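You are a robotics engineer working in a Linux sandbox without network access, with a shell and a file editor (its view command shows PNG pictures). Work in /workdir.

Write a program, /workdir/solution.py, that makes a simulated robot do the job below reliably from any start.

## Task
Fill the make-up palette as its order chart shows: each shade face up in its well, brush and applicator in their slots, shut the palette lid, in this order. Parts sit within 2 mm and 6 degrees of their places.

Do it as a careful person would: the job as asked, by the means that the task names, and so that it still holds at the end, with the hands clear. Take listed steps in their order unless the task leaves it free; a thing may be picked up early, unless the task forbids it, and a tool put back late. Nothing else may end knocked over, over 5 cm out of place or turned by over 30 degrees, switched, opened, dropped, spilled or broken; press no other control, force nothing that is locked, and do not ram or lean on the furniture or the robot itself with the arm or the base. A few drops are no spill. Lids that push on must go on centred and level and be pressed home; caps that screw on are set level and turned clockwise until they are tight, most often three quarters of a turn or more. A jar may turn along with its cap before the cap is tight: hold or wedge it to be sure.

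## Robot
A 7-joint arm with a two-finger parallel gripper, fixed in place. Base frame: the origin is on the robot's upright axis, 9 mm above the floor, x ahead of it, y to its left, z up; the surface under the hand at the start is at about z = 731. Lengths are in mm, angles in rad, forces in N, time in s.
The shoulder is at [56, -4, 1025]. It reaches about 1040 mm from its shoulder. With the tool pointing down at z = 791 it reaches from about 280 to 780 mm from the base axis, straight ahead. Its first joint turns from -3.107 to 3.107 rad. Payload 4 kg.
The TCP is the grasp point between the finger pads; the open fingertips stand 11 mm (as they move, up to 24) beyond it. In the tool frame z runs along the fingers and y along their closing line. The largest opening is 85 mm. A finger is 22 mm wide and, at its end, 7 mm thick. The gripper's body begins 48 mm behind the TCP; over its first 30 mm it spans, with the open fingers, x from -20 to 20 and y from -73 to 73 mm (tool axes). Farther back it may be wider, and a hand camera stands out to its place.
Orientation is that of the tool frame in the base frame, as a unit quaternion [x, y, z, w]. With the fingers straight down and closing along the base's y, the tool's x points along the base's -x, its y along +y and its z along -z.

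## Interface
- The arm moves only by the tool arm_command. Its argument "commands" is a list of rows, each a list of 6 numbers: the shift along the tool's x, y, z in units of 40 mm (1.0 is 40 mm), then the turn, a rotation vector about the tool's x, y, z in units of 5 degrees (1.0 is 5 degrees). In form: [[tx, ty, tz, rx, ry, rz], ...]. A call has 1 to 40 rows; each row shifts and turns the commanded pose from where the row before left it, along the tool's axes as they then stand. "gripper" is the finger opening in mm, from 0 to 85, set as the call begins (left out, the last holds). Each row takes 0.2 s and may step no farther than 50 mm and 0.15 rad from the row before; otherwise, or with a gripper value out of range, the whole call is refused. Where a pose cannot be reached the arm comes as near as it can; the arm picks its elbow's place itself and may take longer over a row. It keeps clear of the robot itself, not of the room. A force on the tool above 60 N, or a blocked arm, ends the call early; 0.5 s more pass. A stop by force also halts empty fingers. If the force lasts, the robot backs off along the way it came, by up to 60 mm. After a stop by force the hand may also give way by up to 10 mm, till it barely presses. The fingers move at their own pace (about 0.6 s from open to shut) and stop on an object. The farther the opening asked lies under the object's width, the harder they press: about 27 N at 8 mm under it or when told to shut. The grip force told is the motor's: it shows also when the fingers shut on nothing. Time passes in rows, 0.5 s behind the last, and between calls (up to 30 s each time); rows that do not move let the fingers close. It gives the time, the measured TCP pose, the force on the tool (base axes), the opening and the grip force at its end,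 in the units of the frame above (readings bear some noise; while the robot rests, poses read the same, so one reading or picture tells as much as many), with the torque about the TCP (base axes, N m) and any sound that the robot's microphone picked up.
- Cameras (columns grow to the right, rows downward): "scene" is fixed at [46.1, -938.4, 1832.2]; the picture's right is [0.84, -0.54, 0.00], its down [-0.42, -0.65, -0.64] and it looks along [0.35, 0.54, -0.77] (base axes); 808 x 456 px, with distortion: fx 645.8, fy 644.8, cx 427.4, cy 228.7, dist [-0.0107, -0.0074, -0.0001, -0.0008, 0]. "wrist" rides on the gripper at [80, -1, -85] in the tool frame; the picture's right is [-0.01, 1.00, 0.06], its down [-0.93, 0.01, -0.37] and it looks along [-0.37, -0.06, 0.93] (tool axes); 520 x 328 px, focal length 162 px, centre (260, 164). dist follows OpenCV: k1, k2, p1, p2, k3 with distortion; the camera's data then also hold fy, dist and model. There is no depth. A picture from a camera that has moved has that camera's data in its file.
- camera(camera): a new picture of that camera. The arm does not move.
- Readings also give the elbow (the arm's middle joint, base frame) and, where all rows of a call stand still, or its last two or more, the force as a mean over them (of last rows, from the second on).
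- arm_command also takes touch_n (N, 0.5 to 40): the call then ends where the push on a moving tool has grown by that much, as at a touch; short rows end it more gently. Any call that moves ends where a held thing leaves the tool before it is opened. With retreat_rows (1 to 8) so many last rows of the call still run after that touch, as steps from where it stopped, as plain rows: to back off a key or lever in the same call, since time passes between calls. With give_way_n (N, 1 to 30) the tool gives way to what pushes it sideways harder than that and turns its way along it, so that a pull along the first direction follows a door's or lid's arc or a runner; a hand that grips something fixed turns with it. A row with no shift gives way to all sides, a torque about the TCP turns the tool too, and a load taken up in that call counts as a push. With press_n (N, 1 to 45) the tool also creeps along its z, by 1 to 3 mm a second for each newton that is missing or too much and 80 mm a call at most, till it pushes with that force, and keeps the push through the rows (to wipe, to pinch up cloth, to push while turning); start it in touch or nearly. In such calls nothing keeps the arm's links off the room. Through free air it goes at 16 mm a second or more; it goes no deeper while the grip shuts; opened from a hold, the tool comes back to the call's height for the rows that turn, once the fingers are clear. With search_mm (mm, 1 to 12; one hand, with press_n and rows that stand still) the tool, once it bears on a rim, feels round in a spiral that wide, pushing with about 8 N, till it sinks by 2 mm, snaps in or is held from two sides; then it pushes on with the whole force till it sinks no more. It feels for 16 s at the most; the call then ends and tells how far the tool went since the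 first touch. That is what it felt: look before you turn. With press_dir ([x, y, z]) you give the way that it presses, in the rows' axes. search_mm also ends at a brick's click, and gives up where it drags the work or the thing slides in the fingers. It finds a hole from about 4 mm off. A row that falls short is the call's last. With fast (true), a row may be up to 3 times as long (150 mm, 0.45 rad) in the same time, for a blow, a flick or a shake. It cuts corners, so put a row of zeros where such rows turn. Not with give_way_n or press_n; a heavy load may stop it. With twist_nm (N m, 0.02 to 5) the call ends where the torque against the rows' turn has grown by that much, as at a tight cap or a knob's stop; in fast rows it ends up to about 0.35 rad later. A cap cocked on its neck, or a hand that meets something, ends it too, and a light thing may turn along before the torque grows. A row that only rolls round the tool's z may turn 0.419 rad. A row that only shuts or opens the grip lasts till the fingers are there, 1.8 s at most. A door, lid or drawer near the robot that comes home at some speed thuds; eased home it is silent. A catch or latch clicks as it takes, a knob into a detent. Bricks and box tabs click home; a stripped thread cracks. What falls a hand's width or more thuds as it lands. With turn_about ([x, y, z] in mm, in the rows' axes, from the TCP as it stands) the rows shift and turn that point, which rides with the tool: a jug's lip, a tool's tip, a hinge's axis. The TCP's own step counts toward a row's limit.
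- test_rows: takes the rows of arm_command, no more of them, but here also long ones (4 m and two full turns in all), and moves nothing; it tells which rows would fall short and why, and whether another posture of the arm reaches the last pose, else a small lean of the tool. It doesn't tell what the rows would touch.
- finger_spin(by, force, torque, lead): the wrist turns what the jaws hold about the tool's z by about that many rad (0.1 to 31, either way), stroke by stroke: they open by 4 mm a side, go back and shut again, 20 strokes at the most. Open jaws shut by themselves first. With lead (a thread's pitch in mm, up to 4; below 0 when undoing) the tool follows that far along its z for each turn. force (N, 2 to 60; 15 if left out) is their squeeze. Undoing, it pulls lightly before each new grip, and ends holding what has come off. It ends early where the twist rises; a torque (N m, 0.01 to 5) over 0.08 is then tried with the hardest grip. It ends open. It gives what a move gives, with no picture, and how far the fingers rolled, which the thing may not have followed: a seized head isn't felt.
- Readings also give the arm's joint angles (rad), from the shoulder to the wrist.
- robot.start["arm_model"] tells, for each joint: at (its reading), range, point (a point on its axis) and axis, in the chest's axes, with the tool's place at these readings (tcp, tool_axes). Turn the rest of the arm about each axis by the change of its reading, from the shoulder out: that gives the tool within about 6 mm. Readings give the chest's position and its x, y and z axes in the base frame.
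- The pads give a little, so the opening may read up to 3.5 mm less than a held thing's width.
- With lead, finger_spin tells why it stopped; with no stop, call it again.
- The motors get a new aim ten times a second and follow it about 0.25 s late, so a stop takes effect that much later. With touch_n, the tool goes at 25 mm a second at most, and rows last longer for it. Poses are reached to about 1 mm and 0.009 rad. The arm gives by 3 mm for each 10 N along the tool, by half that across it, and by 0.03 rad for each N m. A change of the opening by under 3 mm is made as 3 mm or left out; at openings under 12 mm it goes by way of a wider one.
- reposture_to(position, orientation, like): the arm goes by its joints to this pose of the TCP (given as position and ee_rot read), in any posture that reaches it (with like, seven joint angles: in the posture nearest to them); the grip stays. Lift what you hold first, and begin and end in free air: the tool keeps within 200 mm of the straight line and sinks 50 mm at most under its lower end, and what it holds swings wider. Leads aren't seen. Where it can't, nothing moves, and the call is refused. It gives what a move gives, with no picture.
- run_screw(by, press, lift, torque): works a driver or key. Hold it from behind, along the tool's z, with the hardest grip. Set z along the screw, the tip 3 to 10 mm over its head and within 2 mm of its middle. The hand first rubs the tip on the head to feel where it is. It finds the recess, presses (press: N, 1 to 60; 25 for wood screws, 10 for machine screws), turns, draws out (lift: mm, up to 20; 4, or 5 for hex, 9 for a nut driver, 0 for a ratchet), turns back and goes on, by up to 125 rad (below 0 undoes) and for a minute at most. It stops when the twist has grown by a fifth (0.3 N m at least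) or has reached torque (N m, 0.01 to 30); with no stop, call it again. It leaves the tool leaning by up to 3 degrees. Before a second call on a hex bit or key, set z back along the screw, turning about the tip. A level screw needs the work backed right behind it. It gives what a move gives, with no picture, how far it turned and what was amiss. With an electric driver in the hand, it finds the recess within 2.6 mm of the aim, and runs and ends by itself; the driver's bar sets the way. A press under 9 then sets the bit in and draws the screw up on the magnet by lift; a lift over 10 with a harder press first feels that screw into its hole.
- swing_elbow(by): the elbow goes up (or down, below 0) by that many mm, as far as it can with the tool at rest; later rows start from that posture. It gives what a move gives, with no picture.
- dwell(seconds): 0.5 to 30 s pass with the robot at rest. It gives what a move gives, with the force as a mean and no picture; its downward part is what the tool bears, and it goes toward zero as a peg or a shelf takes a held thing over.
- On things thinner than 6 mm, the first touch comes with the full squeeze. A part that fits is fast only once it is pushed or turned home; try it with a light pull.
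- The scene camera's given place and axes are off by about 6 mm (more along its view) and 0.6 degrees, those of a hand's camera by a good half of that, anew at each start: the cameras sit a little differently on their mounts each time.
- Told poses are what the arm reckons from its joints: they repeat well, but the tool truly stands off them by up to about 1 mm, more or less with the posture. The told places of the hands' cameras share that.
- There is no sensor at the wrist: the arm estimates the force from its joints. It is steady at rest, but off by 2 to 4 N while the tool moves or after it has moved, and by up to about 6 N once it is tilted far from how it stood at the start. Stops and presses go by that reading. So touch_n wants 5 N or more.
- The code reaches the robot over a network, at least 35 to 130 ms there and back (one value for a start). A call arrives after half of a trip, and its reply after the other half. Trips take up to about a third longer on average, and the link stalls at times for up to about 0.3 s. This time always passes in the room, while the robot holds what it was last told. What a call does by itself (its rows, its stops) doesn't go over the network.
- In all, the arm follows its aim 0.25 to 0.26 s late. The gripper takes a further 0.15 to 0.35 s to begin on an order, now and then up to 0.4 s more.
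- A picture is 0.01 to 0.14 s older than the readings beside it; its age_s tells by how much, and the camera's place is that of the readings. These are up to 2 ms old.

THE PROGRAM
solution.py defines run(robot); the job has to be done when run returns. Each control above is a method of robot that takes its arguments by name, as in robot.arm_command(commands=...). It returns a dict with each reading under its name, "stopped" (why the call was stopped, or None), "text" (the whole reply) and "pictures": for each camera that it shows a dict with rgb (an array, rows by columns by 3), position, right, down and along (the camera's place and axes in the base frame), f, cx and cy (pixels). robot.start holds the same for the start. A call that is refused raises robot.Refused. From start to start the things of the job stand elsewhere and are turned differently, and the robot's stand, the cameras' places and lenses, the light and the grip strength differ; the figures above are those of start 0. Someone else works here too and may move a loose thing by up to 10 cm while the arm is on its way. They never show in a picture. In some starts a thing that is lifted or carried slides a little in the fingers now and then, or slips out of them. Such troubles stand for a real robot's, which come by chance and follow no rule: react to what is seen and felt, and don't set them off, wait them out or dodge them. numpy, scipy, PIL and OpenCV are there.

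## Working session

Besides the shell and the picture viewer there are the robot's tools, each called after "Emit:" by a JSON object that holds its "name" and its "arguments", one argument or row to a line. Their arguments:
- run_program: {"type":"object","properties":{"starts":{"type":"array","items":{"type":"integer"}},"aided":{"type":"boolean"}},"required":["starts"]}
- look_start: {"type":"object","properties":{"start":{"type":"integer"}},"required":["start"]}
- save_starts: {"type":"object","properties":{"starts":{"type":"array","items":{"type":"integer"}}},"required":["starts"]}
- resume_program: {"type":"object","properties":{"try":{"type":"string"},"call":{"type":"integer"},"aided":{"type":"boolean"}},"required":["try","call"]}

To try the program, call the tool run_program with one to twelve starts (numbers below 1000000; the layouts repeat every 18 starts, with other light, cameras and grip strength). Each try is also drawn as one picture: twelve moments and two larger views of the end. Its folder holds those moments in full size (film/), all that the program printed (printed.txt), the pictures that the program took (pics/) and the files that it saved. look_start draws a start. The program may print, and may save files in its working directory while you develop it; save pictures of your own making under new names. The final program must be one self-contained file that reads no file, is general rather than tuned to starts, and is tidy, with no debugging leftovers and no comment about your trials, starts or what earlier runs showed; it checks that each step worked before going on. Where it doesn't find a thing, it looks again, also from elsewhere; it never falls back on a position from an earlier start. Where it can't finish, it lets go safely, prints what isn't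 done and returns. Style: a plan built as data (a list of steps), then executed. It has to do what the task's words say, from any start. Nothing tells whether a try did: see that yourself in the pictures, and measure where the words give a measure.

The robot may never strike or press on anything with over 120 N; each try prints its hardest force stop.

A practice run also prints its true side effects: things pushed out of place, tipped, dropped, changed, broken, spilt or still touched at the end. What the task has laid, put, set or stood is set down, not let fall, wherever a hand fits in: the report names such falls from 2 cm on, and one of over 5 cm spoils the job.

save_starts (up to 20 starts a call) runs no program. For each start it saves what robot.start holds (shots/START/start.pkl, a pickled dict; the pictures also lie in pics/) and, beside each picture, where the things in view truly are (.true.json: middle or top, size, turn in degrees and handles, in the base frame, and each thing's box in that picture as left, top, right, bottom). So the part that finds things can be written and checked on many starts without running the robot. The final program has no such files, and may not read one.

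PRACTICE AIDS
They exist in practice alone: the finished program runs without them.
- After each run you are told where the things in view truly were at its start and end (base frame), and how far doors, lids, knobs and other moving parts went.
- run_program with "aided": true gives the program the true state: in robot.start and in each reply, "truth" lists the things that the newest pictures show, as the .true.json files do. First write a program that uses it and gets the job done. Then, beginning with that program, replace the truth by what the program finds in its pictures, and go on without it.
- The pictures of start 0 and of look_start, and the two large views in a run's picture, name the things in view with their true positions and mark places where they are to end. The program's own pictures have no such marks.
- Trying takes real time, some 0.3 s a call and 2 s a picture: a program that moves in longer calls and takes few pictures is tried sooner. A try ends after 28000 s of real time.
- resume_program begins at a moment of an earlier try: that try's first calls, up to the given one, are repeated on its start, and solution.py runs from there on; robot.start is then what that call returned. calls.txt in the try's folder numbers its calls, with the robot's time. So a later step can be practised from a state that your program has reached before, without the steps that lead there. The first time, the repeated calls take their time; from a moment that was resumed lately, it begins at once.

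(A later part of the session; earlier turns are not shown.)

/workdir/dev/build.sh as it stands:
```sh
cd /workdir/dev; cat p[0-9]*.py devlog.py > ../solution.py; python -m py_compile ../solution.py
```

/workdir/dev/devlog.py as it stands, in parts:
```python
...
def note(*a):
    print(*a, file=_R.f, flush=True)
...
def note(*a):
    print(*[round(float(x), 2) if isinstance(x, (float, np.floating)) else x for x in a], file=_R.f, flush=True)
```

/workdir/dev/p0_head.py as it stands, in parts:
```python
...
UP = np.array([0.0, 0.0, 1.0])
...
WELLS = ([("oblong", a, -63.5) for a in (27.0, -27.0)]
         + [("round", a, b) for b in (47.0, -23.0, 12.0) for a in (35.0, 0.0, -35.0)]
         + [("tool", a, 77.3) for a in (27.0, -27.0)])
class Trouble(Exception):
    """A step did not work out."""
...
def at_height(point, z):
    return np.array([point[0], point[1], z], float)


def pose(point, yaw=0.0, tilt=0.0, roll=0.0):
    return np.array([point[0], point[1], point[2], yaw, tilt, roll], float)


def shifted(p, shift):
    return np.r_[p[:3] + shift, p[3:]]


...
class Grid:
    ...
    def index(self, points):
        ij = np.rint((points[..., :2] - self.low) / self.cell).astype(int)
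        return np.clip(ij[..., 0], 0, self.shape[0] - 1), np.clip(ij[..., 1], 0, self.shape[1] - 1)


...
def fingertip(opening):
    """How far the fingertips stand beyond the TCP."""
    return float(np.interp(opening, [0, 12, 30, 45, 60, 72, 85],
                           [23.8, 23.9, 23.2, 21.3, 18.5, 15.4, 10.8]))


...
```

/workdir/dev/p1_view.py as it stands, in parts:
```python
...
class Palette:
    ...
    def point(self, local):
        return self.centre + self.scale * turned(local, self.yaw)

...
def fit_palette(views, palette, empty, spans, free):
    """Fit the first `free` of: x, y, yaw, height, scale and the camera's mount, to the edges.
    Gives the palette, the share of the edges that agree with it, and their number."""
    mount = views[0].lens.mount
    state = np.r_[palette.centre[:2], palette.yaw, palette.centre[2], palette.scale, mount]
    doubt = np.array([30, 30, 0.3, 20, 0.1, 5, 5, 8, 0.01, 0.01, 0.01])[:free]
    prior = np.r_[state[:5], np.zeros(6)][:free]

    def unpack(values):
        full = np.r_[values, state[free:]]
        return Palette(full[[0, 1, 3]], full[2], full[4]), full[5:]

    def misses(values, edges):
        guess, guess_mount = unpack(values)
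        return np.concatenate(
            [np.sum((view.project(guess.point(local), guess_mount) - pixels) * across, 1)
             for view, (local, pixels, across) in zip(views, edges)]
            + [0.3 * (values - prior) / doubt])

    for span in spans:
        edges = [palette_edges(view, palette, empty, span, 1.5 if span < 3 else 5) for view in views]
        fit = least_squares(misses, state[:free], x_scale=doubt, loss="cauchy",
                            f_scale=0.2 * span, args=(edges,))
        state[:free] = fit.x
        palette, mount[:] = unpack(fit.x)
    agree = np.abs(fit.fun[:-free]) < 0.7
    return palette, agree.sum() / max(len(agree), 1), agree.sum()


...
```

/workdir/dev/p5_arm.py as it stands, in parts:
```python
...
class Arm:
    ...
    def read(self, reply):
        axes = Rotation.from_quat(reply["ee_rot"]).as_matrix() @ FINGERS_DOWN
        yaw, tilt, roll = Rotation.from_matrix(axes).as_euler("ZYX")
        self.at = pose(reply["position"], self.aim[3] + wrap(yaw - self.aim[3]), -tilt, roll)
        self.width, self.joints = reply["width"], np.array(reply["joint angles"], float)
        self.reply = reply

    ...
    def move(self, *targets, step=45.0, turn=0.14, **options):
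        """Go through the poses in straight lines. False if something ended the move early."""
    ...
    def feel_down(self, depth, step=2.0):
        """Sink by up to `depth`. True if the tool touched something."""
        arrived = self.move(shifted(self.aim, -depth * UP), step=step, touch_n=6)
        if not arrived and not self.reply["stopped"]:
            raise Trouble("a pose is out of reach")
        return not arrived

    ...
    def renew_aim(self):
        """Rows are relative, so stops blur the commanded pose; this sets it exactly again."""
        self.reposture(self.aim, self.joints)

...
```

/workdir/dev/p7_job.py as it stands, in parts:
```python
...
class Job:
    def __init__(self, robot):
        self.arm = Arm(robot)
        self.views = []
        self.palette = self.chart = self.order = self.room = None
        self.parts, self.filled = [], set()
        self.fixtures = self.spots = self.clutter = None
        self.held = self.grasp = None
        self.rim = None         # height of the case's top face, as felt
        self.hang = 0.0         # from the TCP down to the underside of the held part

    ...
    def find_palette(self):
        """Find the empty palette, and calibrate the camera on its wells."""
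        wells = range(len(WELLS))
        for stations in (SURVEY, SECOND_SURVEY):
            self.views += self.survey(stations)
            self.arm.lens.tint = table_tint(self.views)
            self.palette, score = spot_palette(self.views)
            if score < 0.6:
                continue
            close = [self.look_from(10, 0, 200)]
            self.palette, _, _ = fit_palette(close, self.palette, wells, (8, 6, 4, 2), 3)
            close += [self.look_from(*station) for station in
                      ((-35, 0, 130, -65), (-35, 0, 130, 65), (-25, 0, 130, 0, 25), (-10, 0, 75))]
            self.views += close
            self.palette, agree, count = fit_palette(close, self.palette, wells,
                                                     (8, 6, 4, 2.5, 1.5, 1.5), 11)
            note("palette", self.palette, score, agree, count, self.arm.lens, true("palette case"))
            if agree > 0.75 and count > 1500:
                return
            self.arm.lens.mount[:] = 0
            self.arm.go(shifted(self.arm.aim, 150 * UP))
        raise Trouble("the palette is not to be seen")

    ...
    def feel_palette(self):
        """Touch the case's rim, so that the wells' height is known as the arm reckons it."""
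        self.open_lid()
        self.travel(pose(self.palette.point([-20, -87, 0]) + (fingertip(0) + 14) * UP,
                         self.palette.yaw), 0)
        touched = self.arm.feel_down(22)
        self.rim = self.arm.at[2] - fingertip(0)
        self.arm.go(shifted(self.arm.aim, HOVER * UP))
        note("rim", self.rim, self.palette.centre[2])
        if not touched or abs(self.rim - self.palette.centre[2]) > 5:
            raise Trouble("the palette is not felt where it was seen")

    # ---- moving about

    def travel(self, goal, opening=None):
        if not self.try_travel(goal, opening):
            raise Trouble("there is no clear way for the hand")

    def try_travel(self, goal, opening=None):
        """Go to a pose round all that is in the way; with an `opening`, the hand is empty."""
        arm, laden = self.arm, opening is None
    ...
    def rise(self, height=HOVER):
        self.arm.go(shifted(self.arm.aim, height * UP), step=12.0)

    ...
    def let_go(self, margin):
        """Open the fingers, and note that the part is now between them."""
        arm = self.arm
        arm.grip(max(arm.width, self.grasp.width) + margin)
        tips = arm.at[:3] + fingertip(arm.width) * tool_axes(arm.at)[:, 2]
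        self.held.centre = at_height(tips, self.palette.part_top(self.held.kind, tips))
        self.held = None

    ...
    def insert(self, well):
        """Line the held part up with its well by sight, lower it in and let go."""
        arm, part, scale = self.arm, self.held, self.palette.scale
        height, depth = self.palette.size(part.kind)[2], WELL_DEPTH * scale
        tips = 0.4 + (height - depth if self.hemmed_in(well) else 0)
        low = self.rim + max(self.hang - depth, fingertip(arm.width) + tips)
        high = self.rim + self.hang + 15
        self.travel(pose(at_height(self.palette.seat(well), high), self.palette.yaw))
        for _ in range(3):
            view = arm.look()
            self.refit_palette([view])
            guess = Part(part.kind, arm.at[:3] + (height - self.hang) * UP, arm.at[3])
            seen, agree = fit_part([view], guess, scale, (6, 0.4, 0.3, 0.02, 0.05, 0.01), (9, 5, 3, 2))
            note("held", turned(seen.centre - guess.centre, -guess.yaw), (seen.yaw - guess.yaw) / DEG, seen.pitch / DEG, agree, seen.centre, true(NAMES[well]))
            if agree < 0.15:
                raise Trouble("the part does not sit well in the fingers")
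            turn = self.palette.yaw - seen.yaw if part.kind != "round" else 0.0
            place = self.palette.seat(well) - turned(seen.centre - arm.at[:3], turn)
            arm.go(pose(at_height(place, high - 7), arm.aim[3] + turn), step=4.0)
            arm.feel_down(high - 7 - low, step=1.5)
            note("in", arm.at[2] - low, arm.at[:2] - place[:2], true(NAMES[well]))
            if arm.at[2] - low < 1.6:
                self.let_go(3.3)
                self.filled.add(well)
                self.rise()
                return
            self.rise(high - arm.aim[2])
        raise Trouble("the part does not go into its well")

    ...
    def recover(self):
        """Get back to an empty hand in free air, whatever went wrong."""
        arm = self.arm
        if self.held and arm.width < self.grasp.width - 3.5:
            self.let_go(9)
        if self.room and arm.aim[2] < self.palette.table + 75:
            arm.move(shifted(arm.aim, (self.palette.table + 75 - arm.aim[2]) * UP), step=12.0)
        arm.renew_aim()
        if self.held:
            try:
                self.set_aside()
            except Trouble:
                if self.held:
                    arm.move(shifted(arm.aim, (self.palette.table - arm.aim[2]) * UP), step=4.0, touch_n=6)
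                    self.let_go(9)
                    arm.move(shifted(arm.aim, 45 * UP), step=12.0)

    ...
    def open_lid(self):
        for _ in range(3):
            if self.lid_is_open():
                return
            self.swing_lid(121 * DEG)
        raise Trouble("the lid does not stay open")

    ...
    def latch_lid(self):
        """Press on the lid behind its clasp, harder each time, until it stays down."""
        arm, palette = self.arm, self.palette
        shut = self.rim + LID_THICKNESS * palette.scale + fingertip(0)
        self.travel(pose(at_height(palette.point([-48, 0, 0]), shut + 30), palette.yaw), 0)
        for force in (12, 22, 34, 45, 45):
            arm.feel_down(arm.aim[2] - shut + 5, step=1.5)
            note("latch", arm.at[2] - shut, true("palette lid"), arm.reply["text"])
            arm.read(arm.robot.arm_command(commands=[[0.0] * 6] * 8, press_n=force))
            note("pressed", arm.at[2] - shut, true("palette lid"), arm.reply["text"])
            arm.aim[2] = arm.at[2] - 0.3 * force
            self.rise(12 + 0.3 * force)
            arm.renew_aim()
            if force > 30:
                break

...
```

View /workdir/v/a.png

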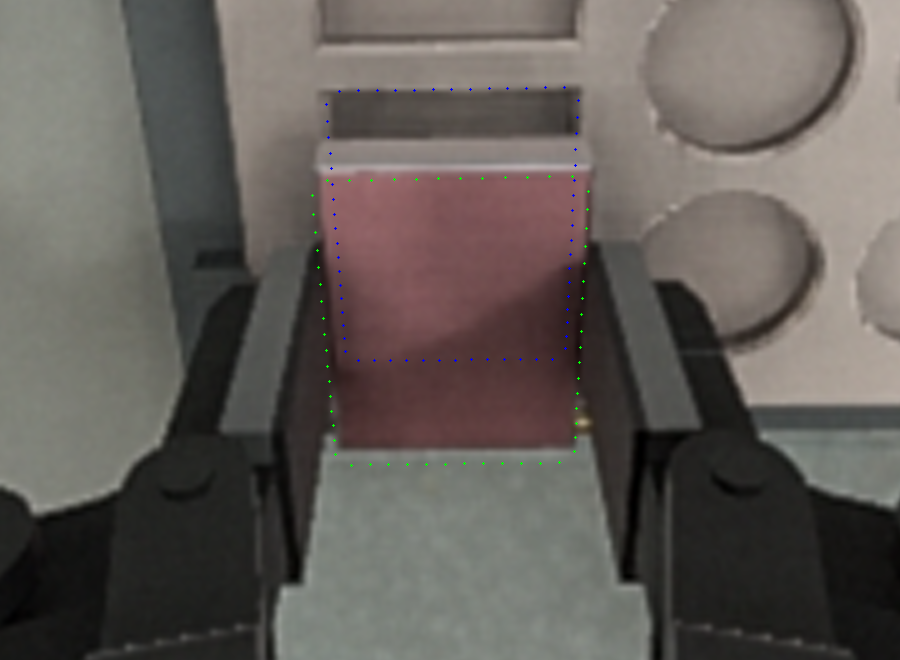

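```bash
cd /workdir/dev && python - <<'E'
s=open('p1_view.py').read()
s=s.replace('''"""Fit the first `free` of: x, y, yaw, height, scale and the camera's mount, to the edges.''','''"""Fit the first `free` of: x, y, yaw, scale, the camera's mount and the height, to the edges.''')
s=s.replace("""    state = np.r_[palette.centre[:2], palette.yaw, palette.centre[2], palette.scale, mount]
    doubt = np.array([30, 30, 0.3, 20, 0.1, 5, 5, 8, 0.01, 0.01, 0.01])[:free]
    prior = np.r_[state[:5], np.zeros(6)][:free]
""","""    state = np.r_[palette.centre[:2], palette.yaw, palette.scale, mount, palette.centre[2]]
    doubt = np.array([30, 30, 0.3, 0.1, 5, 5, 8, 0.01, 0.01, 0.01, 20])[:free]
    prior = np.r_[state[:4], np.zeros(6), state[10]][:free]
""")
s=s.replace("return Palette(full[[0, 1, 3]], full[2], full[4]), full[5:]","return Palette(full[[0, 1, 10]], full[2], full[3]), full[4:10]")
open('p1_view.py','w').write(s)
s=open('p7_job.py').read()
s=s.replace("""        self.rim = None         # height of the case's top face, as felt
""","")
s=s.replace("        self.views = []\n","        self.views, self.close_views = [], []\n")
s=s.replace("""            self.views += close
""","""            self.views, self.close_views = self.views + close, close
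""")
a=s.index('        """Touch the case'); b=s.index('    # ---- moving about')
s=s[:a]+'''        """Touch the case's rim, and calibrate again, so that sight and touch agree on heights."""
        self.open_lid()
        arm, seen = self.arm, self.palette
        self.travel(pose(seen.point([-20, -87, 0]) + (fingertip(0) + 14) * UP, seen.yaw), 0)
        touched = arm.feel_down(22)
        felt = replace(seen, centre=at_height(seen.centre, arm.at[2] - fingertip(0)))
        self.rise()
        if not touched or abs(felt.table - seen.table) > 6:
            raise Trouble("the palette is not felt where it was seen")
        self.palette, _, _ = fit_palette(self.close_views, felt, range(len(WELLS)), (4, 2.5, 1.5), 10)
        self.room.palette = self.palette
        note("rim", seen, self.palette, arm.lens)

'''+s[b:]
s=s.replace("self.rim + max(self.hang","self.palette.centre[2] + max(self.hang").replace("high = self.rim +","high = self.palette.centre[2] +").replace("shut = self.rim +","shut = palette.centre[2] +")
s=s.replace("""        if self.held and arm.width < self.grasp.width - 3.5:
            self.let_go(9)
        if self.room and arm.aim[2] < self.palette.table + 75:
            arm.move(shifted(arm.aim, (self.palette.table + 75 - arm.aim[2]) * UP), step=12.0)
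        arm.renew_aim()
""","""        if self.room and arm.aim[2] < self.palette.table + 62:
            arm.move(shifted(arm.aim, (self.palette.table + 62 - arm.aim[2]) * UP), step=12.0)
        arm.renew_aim()
        if self.held and arm.width < self.grasp.width - 3.5:
            self.let_go(9)
""")
open('p7_job.py','w').write(s)
E
grep -n "self.rim" p7_job.py; bash build.sh
cat > log.sh <<'E'
#!/bin/bash
# log.sh run [from-pattern] [n]: notes without the call lines
awk -v p="${2:-STEP feel}" '$0~p{f=1} f' /workdir/runs/$1/dev.txt | grep -v '^   #\|^route' | head -${3:-80} | cut -c1-220
E
chmod +x log.sh
```

```text
(no output)
```

Emit:
{"name": "run_program", "arguments": {
  "starts": [4],
  "aided": true
}}

```text
start 4: the program ran to its end; ended at 19 s after 3 calls; force stops 0; side effects: none; picture: runs/013_start4/film.png
truly, at the start (base frame, mm): cream eyeshadow middle [739.0, -112.0, 739.0], turned 132.0 degrees; gold eyeshadow middle [328.0, 214.0, 739.0], turned 146.0 degrees; orange eyeshadow middle [621.0, 457.0, 739.0], turned -88.0 degrees; pink eyeshadow middle [765.0, 118.0, 739.0], turned -125.0 degrees; red eyeshadow middle [474.0, 396.0, 739.0], turned -157.0 degrees; purple eyeshadow middle [504.0, 156.0, 739.0], turned -18.0 degrees; teal eyeshadow middle [430.0, 496.0, 739.0], turned -57.0 degrees; brown eyeshadow middle [562.0, 90.0, 739.0], turned -150.0 degrees; black eyeshadow middle [521.0, 341.0, 739.0], turned 131.0 degrees; pink blusher middle [461.0, 632.0, 739.0], turned 134.0 degrees; brown bronzer middle [517.0, 571.0, 739.0], turned 139.0 degrees; eye brush middle [712.0, -3.0, 738.0], turned -36.0 degrees; sponge applicator middle [764.0, -11.0, 738.0], turned -73.0 degrees; palette lid middle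 [719.0, 308.0, 804.0], turned to 118.1 degrees (shut 0.0, open 125.0); blue eyeshadow middle [656.0, 85.0, 739.0], turned -70.0 degrees; palette case middle [644.0, 242.0, 744.0], turned -49.0 degrees
truly, at the end (base frame, mm): cream eyeshadow middle [739.0, -112.0, 739.0], turned 132.0 degrees; gold eyeshadow middle [328.0, 214.0, 739.0], turned 146.0 degrees; orange eyeshadow middle [621.0, 457.0, 739.0], turned -88.0 degrees; pink eyeshadow middle [765.0, 118.0, 739.0], turned -125.0 degrees; red eyeshadow middle [474.0, 396.0, 739.0], turned -157.0 degrees; purple eyeshadow middle [504.0, 156.0, 739.0], turned -18.0 degrees; teal eyeshadow middle [430.0, 496.0, 739.0], turned -57.0 degrees; brown eyeshadow middle [562.0, 90.0, 739.0], turned -150.0 degrees; black eyeshadow middle [521.0, 341.0, 739.0], turned 131.0 degrees; pink blusher middle [461.0, 632.0, 739.0], turned 134.0 degrees; brown bronzer middle [517.0, 571.0, 739.0], turned 139.0 degrees; eye brush middle [712.0, -3.0, 738.0], turned -36.0 degrees; sponge applicator middle [764.0, -11.0, 738.0], turned -73.0 degrees; palette lid middle [719.0, 308.0, 804.0], turned to 118.1 degrees (shut 0.0, open 125.0); blue eyeshadow middle [656.0, 85.0, 739.0], turned -70.0 degrees; palette case middle [644.0, 242.0, 744.0], turned -49.0 degrees
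truly, parts that move: palette lid turns from 0 (shut) to 125 (open) degrees: 118.1 at the start, 118.1 to 118.1 on the way, 118.1 at the end
Traceback (most recent call last):
  File "solution.py", line 1536, in run
    _run(_R)
    ~~~~^^^^
  File "solution.py", line 1496, in run
    method(job, *arguments)
    ~~~~~~^^^^^^^^^^^^^^^^^
  File "solution.py", line 1034, in find_palette
    self.views += self.survey(stations)
  File "solution.py", line 1022, in survey
    yield self.arm.look()
          ~~~~~~~~~~~~~^^
  File "solution.py", line 880, in look
    picture = self.robot.camera(camera="wrist")["pictures"]["wrist"]
              ~~~~~~~~~~~~~~~~~^^^^^^^^^^^^^^^^
  File "solution.py", line 1521, in call
    d['at'] = s.last; _snap(len(s.log)); s.log.append(d); note('   #%d picture %d' % (s.n, len(s.log) - 1))
                      ~~~~~^^^^^^^^^^^^
  File "solution.py", line 1555, in _snap
    _STATE[n] = dict(mount=j.arm.lens.mount.copy(), tint=j.arm.lens.tint.copy(), palette=p and (p.centre.copy(), p.yaw, p.scale), rim=j.rim, hang=j.hang, filled=set(j.filled), order=j.order, held=j.held and j.held.well, chart=j.chart and (j.chart.centre, j.chart.yaw, j.chart.slope, j.chart.scale), aim=j.arm.aim.copy())
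                                                                                                                                      ^^^^^
AttributeError: 'Job' object has no attribute 'rim'
```

```bash
cd /workdir/dev && sed -i 's/rim=j.rim, //' devlog.py && bash build.sh
```

```text
(no output)
```

Emit:
{"name": "run_program", "arguments": {
  "starts": [4],
  "aided": true
}}

```text
start 4: the program ran to its end; ended at 1277 s after 974 calls; force stops 0; side effects: none; picture: runs/014_start4/film.png
truly, at the start (base frame, mm): cream eyeshadow middle [739.0, -112.0, 739.0], turned 132.0 degrees; gold eyeshadow middle [328.0, 214.0, 739.0], turned 146.0 degrees; orange eyeshadow middle [621.0, 457.0, 739.0], turned -88.0 degrees; pink eyeshadow middle [765.0, 118.0, 739.0], turned -125.0 degrees; red eyeshadow middle [474.0, 396.0, 739.0], turned -157.0 degrees; purple eyeshadow middle [504.0, 156.0, 739.0], turned -18.0 degrees; teal eyeshadow middle [430.0, 496.0, 739.0], turned -57.0 degrees; brown eyeshadow middle [562.0, 90.0, 739.0], turned -150.0 degrees; black eyeshadow middle [521.0, 341.0, 739.0], turned 131.0 degrees; pink blusher middle [461.0, 632.0, 739.0], turned 134.0 degrees; brown bronzer middle [517.0, 571.0, 739.0], turned 139.0 degrees; eye brush middle [712.0, -3.0, 738.0], turned -36.0 degrees; sponge applicator middle [764.0, -11.0, 738.0], turned -73.0 degrees; palette lid middle [719.0, 308.0, 804.0], turned to 118.1 degrees (shut 0.0, open 125.0); blue eyeshadow middle [656.0, 85.0, 739.0], turned -70.0 degrees; palette case middle [644.0, 242.0, 744.0], turned -49.0 degrees
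truly, at the end (base frame, mm): cream eyeshadow middle [641.0, 301.0, 749.0], turned 142.0 degrees; gold eyeshadow middle [664.0, 275.0, 749.0], turned 140.0 degrees; orange eyeshadow middle [688.0, 248.0, 749.0], turned 123.0 degrees; pink eyeshadow middle [614.0, 278.0, 749.0], turned -114.0 degrees; red eyeshadow middle [638.0, 251.0, 749.0], turned -162.0 degrees; purple eyeshadow middle [661.0, 225.0, 749.0], turned -6.0 degrees; teal eyeshadow middle [588.0, 254.0, 749.0], turned -60.0 degrees; brown eyeshadow middle [611.0, 228.0, 749.0], turned -141.0 degrees; black eyeshadow middle [635.0, 201.0, 749.0], turned 103.0 degrees; pink blusher middle [710.0, 211.0, 749.0], turned 131.0 degrees; brown bronzer middle [668.0, 175.0, 749.0], turned 131.0 degrees; eye brush middle [614.0, 321.0, 748.0], turned -49.0 degrees; sponge applicator middle [764.0, -11.0, 738.0], turned -73.0 degrees; palette lid middle [725.0, 312.0, 799.0], turned to 125.0 degrees (shut 0.0, open 125.0); palette case middle [646.0, 242.0, 744.0], turned -49.0 degrees; green eyeshadow middle [521.0, 501.0, 739.0], turned -47.0 degrees
truly, parts that move: palette lid turns from 0 (shut) to 125 (open) degrees: 118.1 at the start, 118.1 to 125 on the way, 125 at the end
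trouble 2 the part does not go into its well
trouble 2 the part does not go into its well
trouble 5 the part does not go into its well
trouble 5 the part does not go into its well
trouble 5 the part does not go into its well
trouble 5 the part does not go into its well
trouble 5 the part does not go into its well
trouble 5 the part does not go into its well
trouble 5 the part does not go into its well
trouble 7 the part does not go into its well
trouble 7 the part does not go into its well
trouble 11 the fingers did not close on the part
trouble 11 the fingers did not close on the part
trouble 11 the fingers did not close on the part
trouble 11 the fingers did not close on the part
trouble 11 the fingers did not close on the part
trouble 11 the fingers did not close on the part
trouble 11 the fingers did not close on the part
trouble 11 the fingers did not close on the part
trouble 11 the fingers did not close on the part
Could not fill the hinge-side tool slot: the fingers did not close on the part.
Not done: fill the hinge-side tool slot; fill the front tool slot; check the whole palette; lower the lid; press the lid shut; move the hand clear.
```

```bash
cd /workdir/dev; ./log.sh 014_start4 "STEP feel" 200 | grep -v "^locate\|^grasp"
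```

```text
STEP feel the palette's height
rim Pal([645.  241.1 748. ] y40.96 s1.023) Pal([644.9 240.8 750.3] y40.98 s1.013) Lens(mount=array([ 0.57,  1.96, -1.  , -0.  ,  0.  ,  0.  ]), tint=array([ 0.01,  0.03, -0.04], dtype=float32))
STEP fill the hinge-side oblong well
fitted P(oblong [461.9 632.5 743.2] y43.2 w0 d3.6 p1.1 b0.1) 1.0 TRUE [[461.0, 632.0, 739.0], 134.0, 0]
pick 34.4 34.44 1.92 TRUE [[460.0, 633.0, 739.0], 133.0, 0]
fitted P(oblong [399.4 419.4 743.2] y50.5 w0 d3.9 p0.2 b0.1) 0.98 TRUE [[398.0, 419.0, 739.0], 141.0, 0]
pick 34.4 34.44 0.42 TRUE [[398.0, 420.0, 739.0], 140.0, 0]
refit Pal([646.5 241.1 750.3] y40.91 s1.013) 0.57 307 TRUE [[645.0, 242.0, 744.0], -49.0, 0]
held [-0.59 -0.15  0.  ] -0.21 2.54 0.5 [707.15 210.1  773.93] TRUE [[707.0, 211.0, 769.0], 131.0, 0]
in 0.86 [0.13 0.13] TRUE [[709.0, 212.0, 751.0], 131.0, 0]
refit Pal([646.2 241.5 750.3] y41.06 s1.013) 0.72 861 TRUE [[645.0, 243.0, 744.0], -49.0, 0]
seat 0 [ 1.06 -0.04 -1.72] [ 0.   -0.01  1.17] 0.82 0.95 [709.04 210.98 753.74] TRUE [[709.0, 212.0, 749.0], 131.0, 0]
STEP fill the front oblong well
fitted P(oblong [518.6 570.7 743.2] y48.2 w1 d3.4 p1.0 b0.0) 1.0 TRUE [[517.0, 571.0, 739.0], 139.0, 0]
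pick 34.7 34.44 1.92 TRUE [[517.0, 571.0, 739.0], 139.0, 0]
fitted P(oblong [479.8 579.4 743.2] y54.0 w1 d4.1 p0.4 b0.1) 1.0 TRUE [[478.0, 579.0, 739.0], 144.0, 0]
pick 34.4 34.44 0.82 TRUE [[478.0, 579.0, 739.0], 144.0, 0]
refit Pal([646.5 240.3 750.3] y41.02 s1.013) 0.68 201 TRUE [[645.0, 243.0, 744.0], -49.0, 0]
held [-0.71  0.3   0.  ] -0.17 2.35 0.5 [666.77 174.76 772.54] TRUE [[666.0, 176.0, 768.0], 131.0, 0]
in 0.06 [-0.15  0.69] TRUE [[668.0, 175.0, 751.0], 131.0, 0]
refit Pal([646.3 241.5 750.3] y41.10 s1.013) 0.65 686 TRUE [[645.0, 243.0, 744.0], -49.0, 0]
seat 1 [ 0.89 -0.39 -0.71] [-0.04 -0.33 -1.26] 0.78 1.38 [667.93 175.04 753.74] TRUE [[668.0, 176.0, 749.0], 131.0, 0]
STEP fill the hinge-side left round well
fitted P(round [ 738.4 -113.5  743.2] y-1.4 w2 d8.4 p0.1 b-0.0) 1.0 TRUE [[739.0, -112.0, 739.0], 132.0, 0]
pick 28.1 28.36 0.69 TRUE [[739.0, -112.0, 739.0], 132.0, 0]
refit Pal([645.3 242.2 750.3] y41.10 s1.013) 0.64 301 TRUE [[645.0, 243.0, 744.0], -49.0, 0]
held [-0.86  0.02 -0.02] -0.0 -2.33 0.44 [640.84 300.25 772.18] TRUE [[641.0, 302.0, 767.0], 160.0, 0]
in 1.63 [-0.22 -0.79] TRUE [[641.0, 302.0, 752.0], 160.0, 0]
refit Pal([645.6 242.2 750.3] y40.99 s1.013) 0.64 300 TRUE [[645.0, 243.0, 744.0], -49.0, 0]
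held [-1.01 -0.17 -0.02] 0.0 -3.41 0.5 [640.35 300.51 773.48] TRUE [[641.0, 302.0, 768.0], 160.0, 0]
in 1.83 [-0.16 -0.65] TRUE [[641.0, 303.0, 752.0], 160.0, 0]
refit Pal([645.5 242.3 750.3] y41.09 s1.013) 0.61 287 TRUE [[645.0, 243.0, 744.0], -49.0, 0]
held [-0.76  0.08 -0.02] -0.0 -2.6 0.44 [640.87 300.76 774.08] TRUE [[641.0, 303.0, 769.0], 160.0, 0]
in 2.13 [ 0.17 -0.26] TRUE [[641.0, 303.0, 753.0], 160.0, 0]
TROUBLE the part does not go into its well
fitted P(round [440.4 280.3 743.2] y0.0 w2 d6.2 p-0.0 b-0.1) 1.0 TRUE [[440.0, 281.0, 739.0], 155.0, 0]
pick 28.4 28.36 0.39 TRUE [[439.0, 281.0, 739.0], 155.0, 0]
refit Pal([645.5 242.6 750.3] y40.98 s1.013) 0.68 321 TRUE [[645.0, 243.0, 744.0], -49.0, 0]
held [-3.59 -0.02  0.  ] -0.03 -13.37 0.47 [637.99 298.94 773.1 ] TRUE [[640.0, 302.0, 768.0], 151.0, 0]
in 3.24 [-0.02  0.06] TRUE [[643.0, 305.0, 754.0], 151.0, 0]
refit Pal([645.5 242.1 750.3] y41.02 s1.013) 0.64 320 TRUE [[645.0, 243.0, 744.0], -49.0, 0]
held [-1.17 -0.06 -0.02] -0.0 -2.12 0.47 [642.65 303.69 773.68] TRUE [[643.0, 306.0, 769.0], 151.0, 0]
in 1.84 [-0.42 -0.23] TRUE [[641.0, 303.0, 752.0], 151.0, 0]
refit Pal([645.5 242.5 750.3] y40.98 s1.013) 0.7 334 TRUE [[645.0, 243.0, 744.0], -49.0, 0]
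held [-0.89 -0.03 -0.02] -0.0 -6.6 0.47 [641.15 301.39 773.58] TRUE [[641.0, 303.0, 768.0], 151.0, 0]
in 1.64 [-0.68 -0.67] TRUE [[641.0, 303.0, 752.0], 151.0, 1]
TROUBLE the part does not go into its well
fitted P(round [440.  280.5 743.2] y-0.1 w2 d5.9 p0.2 b-0.1) 1.0 TRUE [[439.0, 281.0, 739.0], 147.0, 0]
pick 28.1 28.36 0.29 TRUE [[439.0, 281.0, 739.0], 146.0, 0]
refit Pal([645.7 242.6 750.3] y41.05 s1.013) 0.58 273 TRUE [[645.0, 243.0, 744.0], -49.0, 0]
held [-0.96  0.38 -0.01] -0.01 -6.91 0.47 [640.13 300.35 773.48] TRUE [[640.0, 302.0, 768.0], 143.0, 0]
in 1.93 [-0.02 -0.66] TRUE [[641.0, 303.0, 753.0], 143.0, 0]
refit Pal([645.5 242.1 750.3] y41.10 s1.013) 0.6 280 TRUE [[645.0, 243.0, 744.0], -49.0, 0]
held [-1.26  0.16 -0.01] -0.0 -0.09 0.41 [641.05 300.99 772.59] TRUE [[641.0, 303.0, 767.0], 143.0, 0]
in 1.63 [-0.19 -0.51] TRUE [[641.0, 303.0, 752.0], 143.0, 0]
refit Pal([645.5 242.  750.3] y41.10 s1.013) 0.63 294 TRUE [[645.0, 243.0, 744.0], -49.0, 0]
held [-1.24  0.11 -0.01] -0.0 -0.77 0.47 [640.79 300.96 772.58] TRUE [[641.0, 303.0, 767.0], 143.0, 0]
in 1.43 [-0.35 -0.37] TRUE [[641.0, 302.0, 752.0], 143.0, 0]
refit Pal([645.7 241.9 750.3] y41.02 s1.013) 0.76 771 TRUE [[645.0, 243.0, 744.0], -49.0, 0]
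seat 2 [ 0.36 -0.24 -1.3 ] [ 0.    0.39 -0.12] 0.94 3.05 [641.25 301.06 753.74] TRUE [[640.0, 302.0, 749.0], 142.0, 0]
STEP fill the middle left round well
fitted P(round [765.5 116.8 743.2] y-0.1 w3 d4.6 p-0.0 b-0.0) 1.0 TRUE [[765.0, 118.0, 739.0], -125.0, 0]
pick 28.1 28.36 0.69 TRUE [[765.0, 118.0, 739.0], -125.0, 0]
refit Pal([645.3 241.7 750.3] y41.08 s1.013) 0.8 236 TRUE [[645.0, 243.0, 744.0], -49.0, 0]
held [-0.15 -0.16 -0.  ] 0.0 -0.31 0.56 [614.49 277.88 773.5 ] TRUE [[614.0, 279.0, 768.0], -114.0, 0]
in 1.53 [ 0.44 -0.04] TRUE [[614.0, 279.0, 752.0], -114.0, 0]
refit Pal([645.9 242.  750.3] y41.06 s1.013) 0.67 634 TRUE [[645.0, 243.0, 744.0], -49.0, 0]
seat 3 [ 0.93  0.33 -2.09] [0.02 1.19 0.33] 1.0 2.43 [614.58 277.94 753.74] TRUE [[614.0, 279.0, 749.0], -114.0, 0]
STEP fill the front left round well
fitted P(round [431.2 496.1 743.2] y0.5 w4 d3.8 p-0.0 b-0.0) 1.0 TRUE [[430.0, 496.0, 739.0], -57.0, 0]
pick 28.4 28.36 0.59 TRUE [[429.0, 496.0, 739.0], -57.0, 0]
refit Pal([644.9 241.3 750.3] y41.13 s1.013) 0.75 117 TRUE [[645.0, 243.0, 744.0], -49.0, 0]
held [-0.58 -0.06 -0.  ] 0.0 0.04 0.56 [586.8  253.97 772.49] TRUE [[586.0, 255.0, 768.0], -61.0, 0]
in -0.36 [0.26 0.24] TRUE [[586.0, 255.0, 751.0], -61.0, 0]
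refit Pal([646.3 241.  750.3] y40.90 s1.013) 0.79 702 TRUE [[646.0, 242.0, 744.0], -49.0, 0]
seat 4 [0.48 0.4  0.37] [-0.01 -0.56  1.23] 0.98 0.77 [588.32 253.81 753.74] TRUE [[587.0, 255.0, 749.0], -60.0, 0]
STEP fill the hinge-side right round well
fitted P(round [622.3 456.3 743.2] y0.0 w5 d3.1 p0.0 b-0.1) 1.0 TRUE [[621.0, 457.0, 739.0], -88.0, 0]
pick 28.1 28.36 1.99 TRUE [[621.0, 457.0, 739.0], -88.0, 0]
fitted P(round [599.4 459.6 743.2] y0.1 w5 d3.0 p-0.0 b-0.1) 1.0 TRUE [[598.0, 460.0, 739.0], -92.0, 0]
pick 28.1 28.36 0.79 TRUE [[598.0, 460.0, 739.0], -92.0, 0]
refit Pal([647.3 241.1 750.3] y40.93 s1.013) 0.66 253 TRUE [[646.0, 242.0, 744.0], -49.0, 0]
held [-1.19 -0.28 -0.02] 0.0 -3.28 0.56 [687.88 245.91 773.08] TRUE [[688.0, 247.0, 768.0], -97.0, 0]
in 3.23 [0.72 0.43] TRUE [[690.0, 249.0, 753.0], -96.0, 0]
refit Pal([647.2 241.  750.3] y40.94 s1.013) 0.64 251 TRUE [[646.0, 242.0, 744.0], -49.0, 0]
held [-1.15  0.1  -0.02] -0.0 -2.62 0.56 [689.27 246.93 773.18] TRUE [[689.0, 248.0, 768.0], -96.0, 0]
in 3.43 [0.64 0.01] TRUE [[690.0, 248.0, 754.0], -96.0, 0]
refit Pal([647.2 241.1 750.3] y40.94 s1.013) 0.67 265 TRUE [[646.0, 242.0, 744.0], -49.0, 0]
held [-1.19 -0.09 -0.02] -0.0 -3.74 0.56 [689.56 246.75 773.18] TRUE [[690.0, 248.0, 768.0], -96.0, 0]
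in 3.73 [1.07 0.46] TRUE [[690.0, 249.0, 754.0], -96.0, 0]
TROUBLE the part does not go into its well
fitted P(round [740.2  79.5 743.2] y0.8 w5 d3.9 p0.0 b-0.0) 1.0 TRUE [[740.0, 81.0, 739.0], -131.0, 0]
pick 28.4 28.36 0.59 TRUE [[740.0, 80.0, 739.0], -131.0, 0]
refit Pal([647.1 241.2 750.3] y40.93 s1.013) 0.67 261 TRUE [[646.0, 242.0, 744.0], -49.0, 0]
held [-0.82  0.24 -0.01] -0.0 -2.18 0.56 [688.32 246.64 773.18] TRUE [[688.0, 248.0, 768.0], -121.0, 0]
in 2.54 [-0.17  0.07] TRUE [[689.0, 248.0, 753.0], -121.0, 0]
refit Pal([647.2 241.3 750.3] y40.93 s1.013) 0.74 290 TRUE [[646.0, 242.0, 744.0], -49.0, 0]
held [-0.71 -0.34 -0.02] 0.0 -5.1 0.56 [689.19 246.98 773.48] TRUE [[689.0, 248.0, 768.0], -121.0, 0]
in 2.44 [0.39 0.1 ] TRUE [[689.0, 249.0, 753.0], -121.0, 1]
refit Pal([647.3 241.3 750.3] y40.95 s1.013) 0.7 271 TRUE [[646.0, 242.0, 744.0], -49.0, 0]
held [-0.93  0.   -0.02] 0.0 -5.15 0.56 [689.   247.1  773.48] TRUE [[689.0, 248.0, 768.0], -121.0, 0]
in 2.04 [-0.53 -0.11] TRUE [[689.0, 248.0, 752.0], -121.0, 1]
TROUBLE the part does not go into its well
fitted P(round [740.6  79.5 743.2] y0.5 w5 d3.7 p0.1 b0.1) 1.0 TRUE [[740.0, 81.0, 739.0], -155.0, 0]
pick 28.4 28.36 0.69 TRUE [[740.0, 81.0, 739.0], -155.0, 0]
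refit Pal([647.1 241.2 750.3] y40.96 s1.013) 0.67 255 TRUE [[646.0, 242.0, 744.0], -49.0, 0]
held [-1.53  0.31 -0.02] 0.0 -3.16 0.56 [687.64 246.44 773.08] TRUE [[688.0, 248.0, 768.0], -145.0, 0]
in 2.64 [-0.08  0.45] TRUE [[689.0, 249.0, 753.0], -145.0, 0]
refit Pal([647.1 241.3 750.3] y40.95 s1.013) 0.65 257 TRUE [[646.0, 242.0, 744.0], -49.0, 0]
held [-1.83  0.16 -0.02] -0.0 -2.91 0.56 [688.71 247.12 773.18] TRUE [[689.0, 248.0, 768.0], -145.0, 0]
in 2.54 [-0.   -0.16] TRUE [[689.0, 249.0, 753.0], -145.0, 0]
refit Pal([647.  241.3 750.3] y40.97 s1.013) 0.67 272 TRUE [[646.0, 242.0, 744.0], -49.0, 0]
held [-1.62  0.6  -0.02] 0.0 -3.65 0.56 [688.98 247.2  773.48] TRUE [[689.0, 249.0, 768.0], -145.0, 0]
in 2.44 [-0.04  0.15] TRUE [[689.0, 248.0, 753.0], -145.0, 0]
TROUBLE the part does not go into its well
fitted P(round [740.   79.4 743.2] y-1.0 w5 d3.7 p0.1 b-0.0) 1.0 TRUE [[739.0, 81.0, 739.0], -179.0, 0]
pick 28.1 28.36 0.49 TRUE [[739.0, 81.0, 739.0], -179.0, 0]
refit Pal([647.1 241.4 750.3] y40.93 s1.013) 0.7 270 TRUE [[646.0, 242.0, 744.0], -49.0, 0]
held [-0.21  0.06 -0.01] -0.0 -3.21 0.56 [688.4  246.91 773.98] TRUE [[688.0, 248.0, 769.0], -167.0, 0]
in 1.83 [-0.03  0.22] TRUE [[689.0, 248.0, 752.0], -167.0, 0]
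refit Pal([646.9 241.3 750.3] y40.95 s1.013) 0.75 301 TRUE [[646.0, 242.0, 744.0], -49.0, 0]
held [-0.29  0.14 -0.02] -0.0 -3.08 0.56 [689.19 247.92 773.38] TRUE [[689.0, 249.0, 768.0], -167.0, 0]
in 1.73 [-0.15  0.46] TRUE [[688.0, 249.0, 752.0], -167.0, 1]
refit Pal([647.3 241.2 750.3] y40.94 s1.013) 0.68 258 TRUE [[646.0, 242.0, 744.0], -49.0, 0]
held [-0.1  -0.15 -0.01] -0.0 -2.95 0.56 [689.02 247.22 773.48] TRUE [[688.0, 249.0, 769.0], -167.0, 0]
in 1.93 [0.14 0.54] TRUE [[689.0, 249.0, 753.0], -167.0, 1]
TROUBLE the part does not go into its well
fitted P(round [740.9  79.4 743.2] y0.0 w5 d3.7 p0.0 b0.0) 1.0 TRUE [[740.0, 81.0, 739.0], 159.0, 0]
pick 28.4 28.36 0.49 TRUE [[741.0, 80.0, 739.0], 159.0, 0]
refit Pal([647.2 241.4 750.3] y40.94 s1.013) 0.72 277 TRUE [[646.0, 242.0, 744.0], -49.0, 0]
held [-0.2   0.16 -0.01] -0.0 -1.76 0.53 [689.34 246.79 773.38] TRUE [[689.0, 248.0, 769.0], 171.0, 0]
in 2.24 [ 0.18 -0.25] TRUE [[689.0, 248.0, 753.0], 171.0, 0]
refit Pal([647.2 241.4 750.3] y40.96 s1.013) 0.72 278 TRUE [[646.0, 242.0, 744.0], -49.0, 0]
held [-0.38  0.24 -0.01] -0.0 -1.69 0.56 [689.35 246.93 773.38] TRUE [[689.0, 248.0, 768.0], 171.0, 0]
in 2.24 [ 0.03 -0.36] TRUE [[689.0, 248.0, 753.0], 171.0, 0]
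refit Pal([646.9 241.6 750.3] y40.94 s1.013) 0.81 312 TRUE [[646.0, 242.0, 744.0], -49.0, 0]
held [-0.21  0.3  -0.01] -0.0 -3.57 0.53 [689.25 246.69 773.08] TRUE [[689.0, 248.0, 768.0], 171.0, 0]
in 1.94 [ 0.31 -0.01] TRUE [[689.0, 248.0, 752.0], 171.0, 0]
TROUBLE the part does not go into its well
fitted P(round [740.   79.9 743.2] y1.4 w5 d4.0 p0.1 b-0.0) 1.0 TRUE [[739.0, 81.0, 739.0], 137.0, 0]
pick 28.4 28.36 0.59 TRUE [[739.0, 81.0, 739.0], 136.0, 0]
refit Pal([647.1 241.5 750.3] y40.95 s1.013) 0.66 256 TRUE [[646.0, 242.0, 744.0], -49.0, 0]
held [-0.74  0.35 -0.02] -0.0 -3.52 0.56 [688.31 246.58 773.48] TRUE [[688.0, 248.0, 768.0], 161.0, 0]
in 1.84 [-0.31 -0.12] TRUE [[689.0, 248.0, 752.0], 161.0, 0]
refit Pal([647.4 241.1 750.3] y40.94 s1.013) 0.66 254 TRUE [[646.0, 242.0, 744.0], -49.0, 0]
held [-0.78  0.05 -0.02] -0.0 -3.47 0.56 [689.27 246.82 772.78] TRUE [[689.0, 248.0, 768.0], 161.0, 0]
in 1.84 [-0.71  0.22] TRUE [[689.0, 248.0, 752.0], 161.0, 0]
refit Pal([647.4 241.1 750.3] y40.94 s1.013) 0.68 260 TRUE [[646.0, 242.0, 744.0], -49.0, 0]
held [-0.74  0.12 -0.01] -0.0 -2.55 0.56 [689.46 246.81 773.08] TRUE [[689.0, 248.0, 768.0], 161.0, 0]
in 2.04 [-0.52  0.15] TRUE [[689.0, 248.0, 752.0], 161.0, 0]
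TROUBLE the part does not go into its well
fitted P(round [740.6  80.  743.2] y5.9 w5 d4.0 p0.1 b-0.0) 1.0 TRUE [[740.0, 81.0, 739.0], 127.0, 0]
pick 28.4 28.36 0.49 TRUE [[740.0, 81.0, 739.0], 127.0, 0]
refit Pal([647.2 241.  750.3] y40.95 s1.013) 0.64 245 TRUE [[646.0, 242.0, 744.0], -49.0, 0]
held [-1.05  0.25 -0.02] -0.0 -4.28 0.56 [688.64 246.6  773.38] TRUE [[688.0, 248.0, 768.0], 147.0, 0]
in 2.04 [-0.47  0.22] TRUE [[689.0, 248.0, 752.0], 147.0, 0]
refit Pal([647.4 241.3 750.3] y40.96 s1.013) 0.67 259 TRUE [[646.0, 242.0, 744.0], -49.0, 0]
held [-0.61  0.01 -0.02] -0.0 -4.08 0.56 [689.53 246.71 774.18] TRUE [[689.0, 248.0, 769.0], 147.0, 0]
in 1.94 [-0.22  0.02] TRUE [[689.0, 248.0, 752.0], 147.0, 0]
refit Pal([647.4 241.4 750.3] y40.94 s1.013) 0.67 257 TRUE [[646.0, 242.0, 744.0], -49.0, 0]
held [-0.73  0.08 -0.02] -0.0 -4.76 0.56 [689.4  246.88 773.68] TRUE [[689.0, 248.0, 769.0], 147.0, 0]
in 1.74 [-0.44  0.01] TRUE [[689.0, 248.0, 752.0], 147.0, 1]
TROUBLE the part does not go into its well
fitted P(round [740.4  79.3 743.2] y0.5 w5 d4.1 p0.0 b0.0) 1.0 TRUE [[740.0, 81.0, 739.0], 113.0, 0]
```

```bash
cd /workdir/runs/014_start4; grep -B1 "^in " dev.txt | grep -v "^--" | paste - - | sed -e 's/ t [0-9.]* \[[^]]*\] w [0-9.]*//' -e "s/{'touch_n': 6}//" -e 's/q7 [-0-9.]*//' -e 's/: the force on.*\t/ /' | cut -c4-120 | awk 'NR<=12 || NR>34'; awk '/STEP check the shades/{f=1} f' dev.txt | grep -v '^   #\|^route\|^refit' | head -26 | cut -c1-170
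```

```text
#66 arm_ 9  F [-0.4, -0.9, 0.3]    	in 0.86 [0.13 0.13] TRUE [[709.0, 212.0, 751.0], 131.0, 0]
#107 arm_ 9  F [-0.3, 0.3, 3.4]    	in 0.06 [-0.15  0.69] TRUE [[668.0, 175.0, 751.0], 131.0, 0]
#130 arm_ 9  F [-0.2, -0.8, 1.0]  in row 9 in 1.63 [-0.22 -0.79] TRUE [[641.0, 302.0, 752.0], 160.0, 0]
#134 arm_ 9  F [-2.9, -1.5, 4.2]    	in 1.83 [-0.16 -0.65] TRUE [[641.0, 303.0, 752.0], 160.0, 0]
#138 arm_ 9  F [-1.1, -0.7, 3.3]    	in 2.13 [ 0.17 -0.26] TRUE [[641.0, 303.0, 753.0], 160.0, 0]
#162 arm_ 9  F [-1.0, -2.1, 4.8]    	in 3.24 [-0.02  0.06] TRUE [[643.0, 305.0, 754.0], 151.0, 0]
#166 arm_ 9  F [-0.3, -0.6, 4.5]    	in 1.84 [-0.42 -0.23] TRUE [[641.0, 303.0, 752.0], 151.0, 0]
#170 arm_ 9  F [-0.7, -1.4, 3.5]    	in 1.64 [-0.68 -0.67] TRUE [[641.0, 303.0, 752.0], 151.0, 1]
#195 arm_ 8  F [0.1, -1.8, 4.9]    	in 1.93 [-0.02 -0.66] TRUE [[641.0, 303.0, 753.0], 143.0, 0]
#199 arm_ 8  F [-1.7, -1.6, 3.6]    	in 1.63 [-0.19 -0.51] TRUE [[641.0, 303.0, 752.0], 143.0, 0]
#203 arm_ 8  F [-0.7, -1.7, 3.3]    	in 1.43 [-0.35 -0.37] TRUE [[641.0, 302.0, 752.0], 143.0, 0]
#227 arm_ 9  F [0.2, 0.0, 3.1]    	in 1.53 [ 0.44 -0.04] TRUE [[614.0, 279.0, 752.0], -114.0, 0]
#518 arm_ 9  F [-1.3, -0.6, 3.8]    	in 1.93 [-0.17  0.17] TRUE [[688.0, 248.0, 752.0], 123.0, 0]
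#522 arm_ 9  F [-0.5, 0.3, 1.5]    	in -0.27 [-0.65  0.11] TRUE [[688.0, 248.0, 750.0], 123.0, 0]
#546 arm_ 9  F [-1.9, 0.8, 1.1]    	in 0.04 [-0.29  0.21] TRUE [[661.0, 224.0, 751.0], -7.0, 0]
#571 arm_ 9  F [-1.2, 1.2, 5.0]    	in 2.04 [-0.13  0.52] TRUE [[635.0, 201.0, 752.0], 130.0, 0]
#575 arm_ 9  F [-1.1, 0.7, 2.9]    	in 2.24 [0.22 0.81] TRUE [[635.0, 200.0, 752.0], 130.0, 0]
#579 arm_ 9  F [-0.9, 1.6, 3.9]    	in 2.14 [-0.07  0.81] TRUE [[635.0, 200.0, 752.0], 130.0, 0]
#603 arm_ 9  F [0.5, 2.2, 3.6]    	in 2.14 [0.15 0.76] TRUE [[635.0, 200.0, 752.0], 114.0, 0]
#607 arm_ 9  F [0.1, 0.7, 2.0]  in row 9 in 2.14 [-0.09  0.8 ] TRUE [[635.0, 201.0, 752.0], 114.0, 0]
#611 arm_ 9  F [-0.7, -1.7, 4.5]    	in 2.44 [0.5  1.04] TRUE [[635.0, 201.0, 752.0], 114.0, 0]
#636 arm_ 9  F [0.3, 2.3, 2.7]    	in 1.83 [0.26 0.86] TRUE [[635.0, 201.0, 752.0], 104.0, 0]
#640 arm_ 9  F [-0.5, 1.6, 1.0]    	in 0.13 [-0.44  0.83] TRUE [[634.0, 200.0, 750.0], 104.0, 0]
#664 arm_ 7  F [-0.3, -0.4, 1.4]    	in 0.08 [-0.14  0.19] TRUE [[665.0, 275.0, 753.0], 142.0, 0]
#688 arm_ 7  F [1.2, 0.8, 0.7]    	in 0.29 [ 0.03 -0.4 ] TRUE [[637.0, 251.0, 753.0], -162.0, 0]
#712 arm_ 8  F [0.6, -0.3, 2.6]    	in -0.31 [ 0.19 -0.06] TRUE [[610.0, 228.0, 752.0], -142.0, 0]
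#757 arm_ 9  F [-0.6, -0.3, 0.8]    	in -0.14 [0.17 0.3 ] TRUE [[668.0, 175.0, 750.0], 131.0, 0]
#780 arm_ 9  F [-0.4, -0.6, 0.1]    	in 0.52 [-0.35  0.06] TRUE [[614.0, 320.0, 751.0], -49.0, 0]
STEP check the shades
seat 0 [ 0.15 -0.56 -0.04] [0.32 0.01 0.66] 0.92 1.12 [708.23 210.75 753.74] TRUE [[709.0, 211.0, 749.0], 131.0, 0]
seat 1 [ 0.95 -1.6  -1.27] [-0.13  0.5   2.03] 0.84 1.4 [666.89 174.93 753.74] TRUE [[667.0, 175.0, 749.0], 131.0, 0]
seat 2 [-0.06  0.42 -0.45] [ 0.01  0.45 -0.88] 0.92 2.51 [641.05 300.65 753.74] TRUE [[640.0, 302.0, 749.0], 142.0, 0]
seat 3 [ 0.32  0.27 -0.55] [-0.    0.25 -0.49] 0.94 2.49 [614.26 277.43 753.74] TRUE [[613.0, 278.0, 749.0], -114.0, 0]
seat 4 [0.48 0.37 0.2 ] [-0.05  0.97  1.48] 0.91 0.71 [587.47 254.21 753.74] TRUE [[586.0, 255.0, 749.0], -60.0, 0]
seat 5 [ 0.41  0.55 -0.37] [ 0.01 -1.07 -0.98] 0.92 2.07 [687.49 247.06 753.74] TRUE [[687.0, 248.0, 749.0], 123.0, 0]
seat 6 [ 0.53 -0.15 -0.05] [ 0.01  0.13 -0.36] 1.0 1.71 [660.69 223.85 753.74] TRUE [[660.0, 225.0, 749.0], -7.0, 0]
seat 7 [ 0.56 -0.36  0.21] [ 0.04  0.13 -1.64] 0.91 0.74 [633.9  200.63 753.74] TRUE [[634.0, 201.0, 749.0], 103.0, 0]
seat 8 [ 0.57  0.22 -0.77] [-0.01  1.08 -0.34] 0.98 2.85 [664.27 273.85 753.74] TRUE [[663.0, 275.0, 749.0], 140.0, 0]
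seat 9 [ 0.47  0.51 -0.03] [ 0.01 -0.48  0.14] 1.0 1.8 [637.48 250.64 753.74] TRUE [[636.0, 252.0, 749.0], -163.0, 0]
seat 10 [0.72 0.33 0.35] [-0.02 -1.13 -0.18] 0.98 2.53 [610.69 227.42 753.74] TRUE [[610.0, 228.0, 749.0], -142.0, 0]
locate 1 P(oblong [667.9 172.1 753.7] y40.0 w1 d3.2 p0.0 b0.0)
fitted P(oblong [669.2 174.4 753.7] y41.0 w1 d3.2 p3.0 b-0.0) 0.95 TRUE [[667.0, 175.0, 749.0], 131.0, 0]
grasp G([675.2 179.7 771.8] [41.  0.  0.] w34.4 o43 tw0 False)
pick 34.7 34.44 15.5 TRUE [[668.0, 175.0, 749.0], 132.0, 0]
locate 1 P(oblong [553.1 117.2 743.2] y10.0 w1 d3.7 p0.0 b0.0)
fitted P(oblong [552.4 117.7 743.2] y13.8 w1 d3.7 p0.5 b-0.0) 1.0 TRUE [[551.0, 118.0, 739.0], 104.0, 0]
grasp G([552.4 117.7 755.6] [14.  0.  0.] w34.4 o49 tw0 True)
pick 34.4 34.44 0.52 TRUE [[551.0, 118.0, 739.0], 104.0, 0]
held [-0.79 -0.53 -0.01] -0.18 1.28 0.48 [666.25 174.08 773.12] TRUE [[665.0, 176.0, 768.0], 131.0, 0]
in -0.14 [0.17 0.3 ] TRUE [[668.0, 175.0, 750.0], 131.0, 0]
seat 1 [ 0.92 -0.7  -0.64] [ 0.37 -0.38 -0.67] 0.91 1.28 [668.36 174.65 753.74] TRUE [[668.0, 175.0, 749.0], 131.0, 0]
STEP fill the hinge-side tool slot
locate 11 P(tool [713.4  -3.8 741.2] y50.0 w11 d6.6 p0.0 b0.0)
fitted P(tool [712.9  -4.2 741.2] y53.8 w11 d6.6 p0.3 b-0.4) 1.0 TRUE [[712.0, -3.0, 738.0], -36.0, 0]
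```

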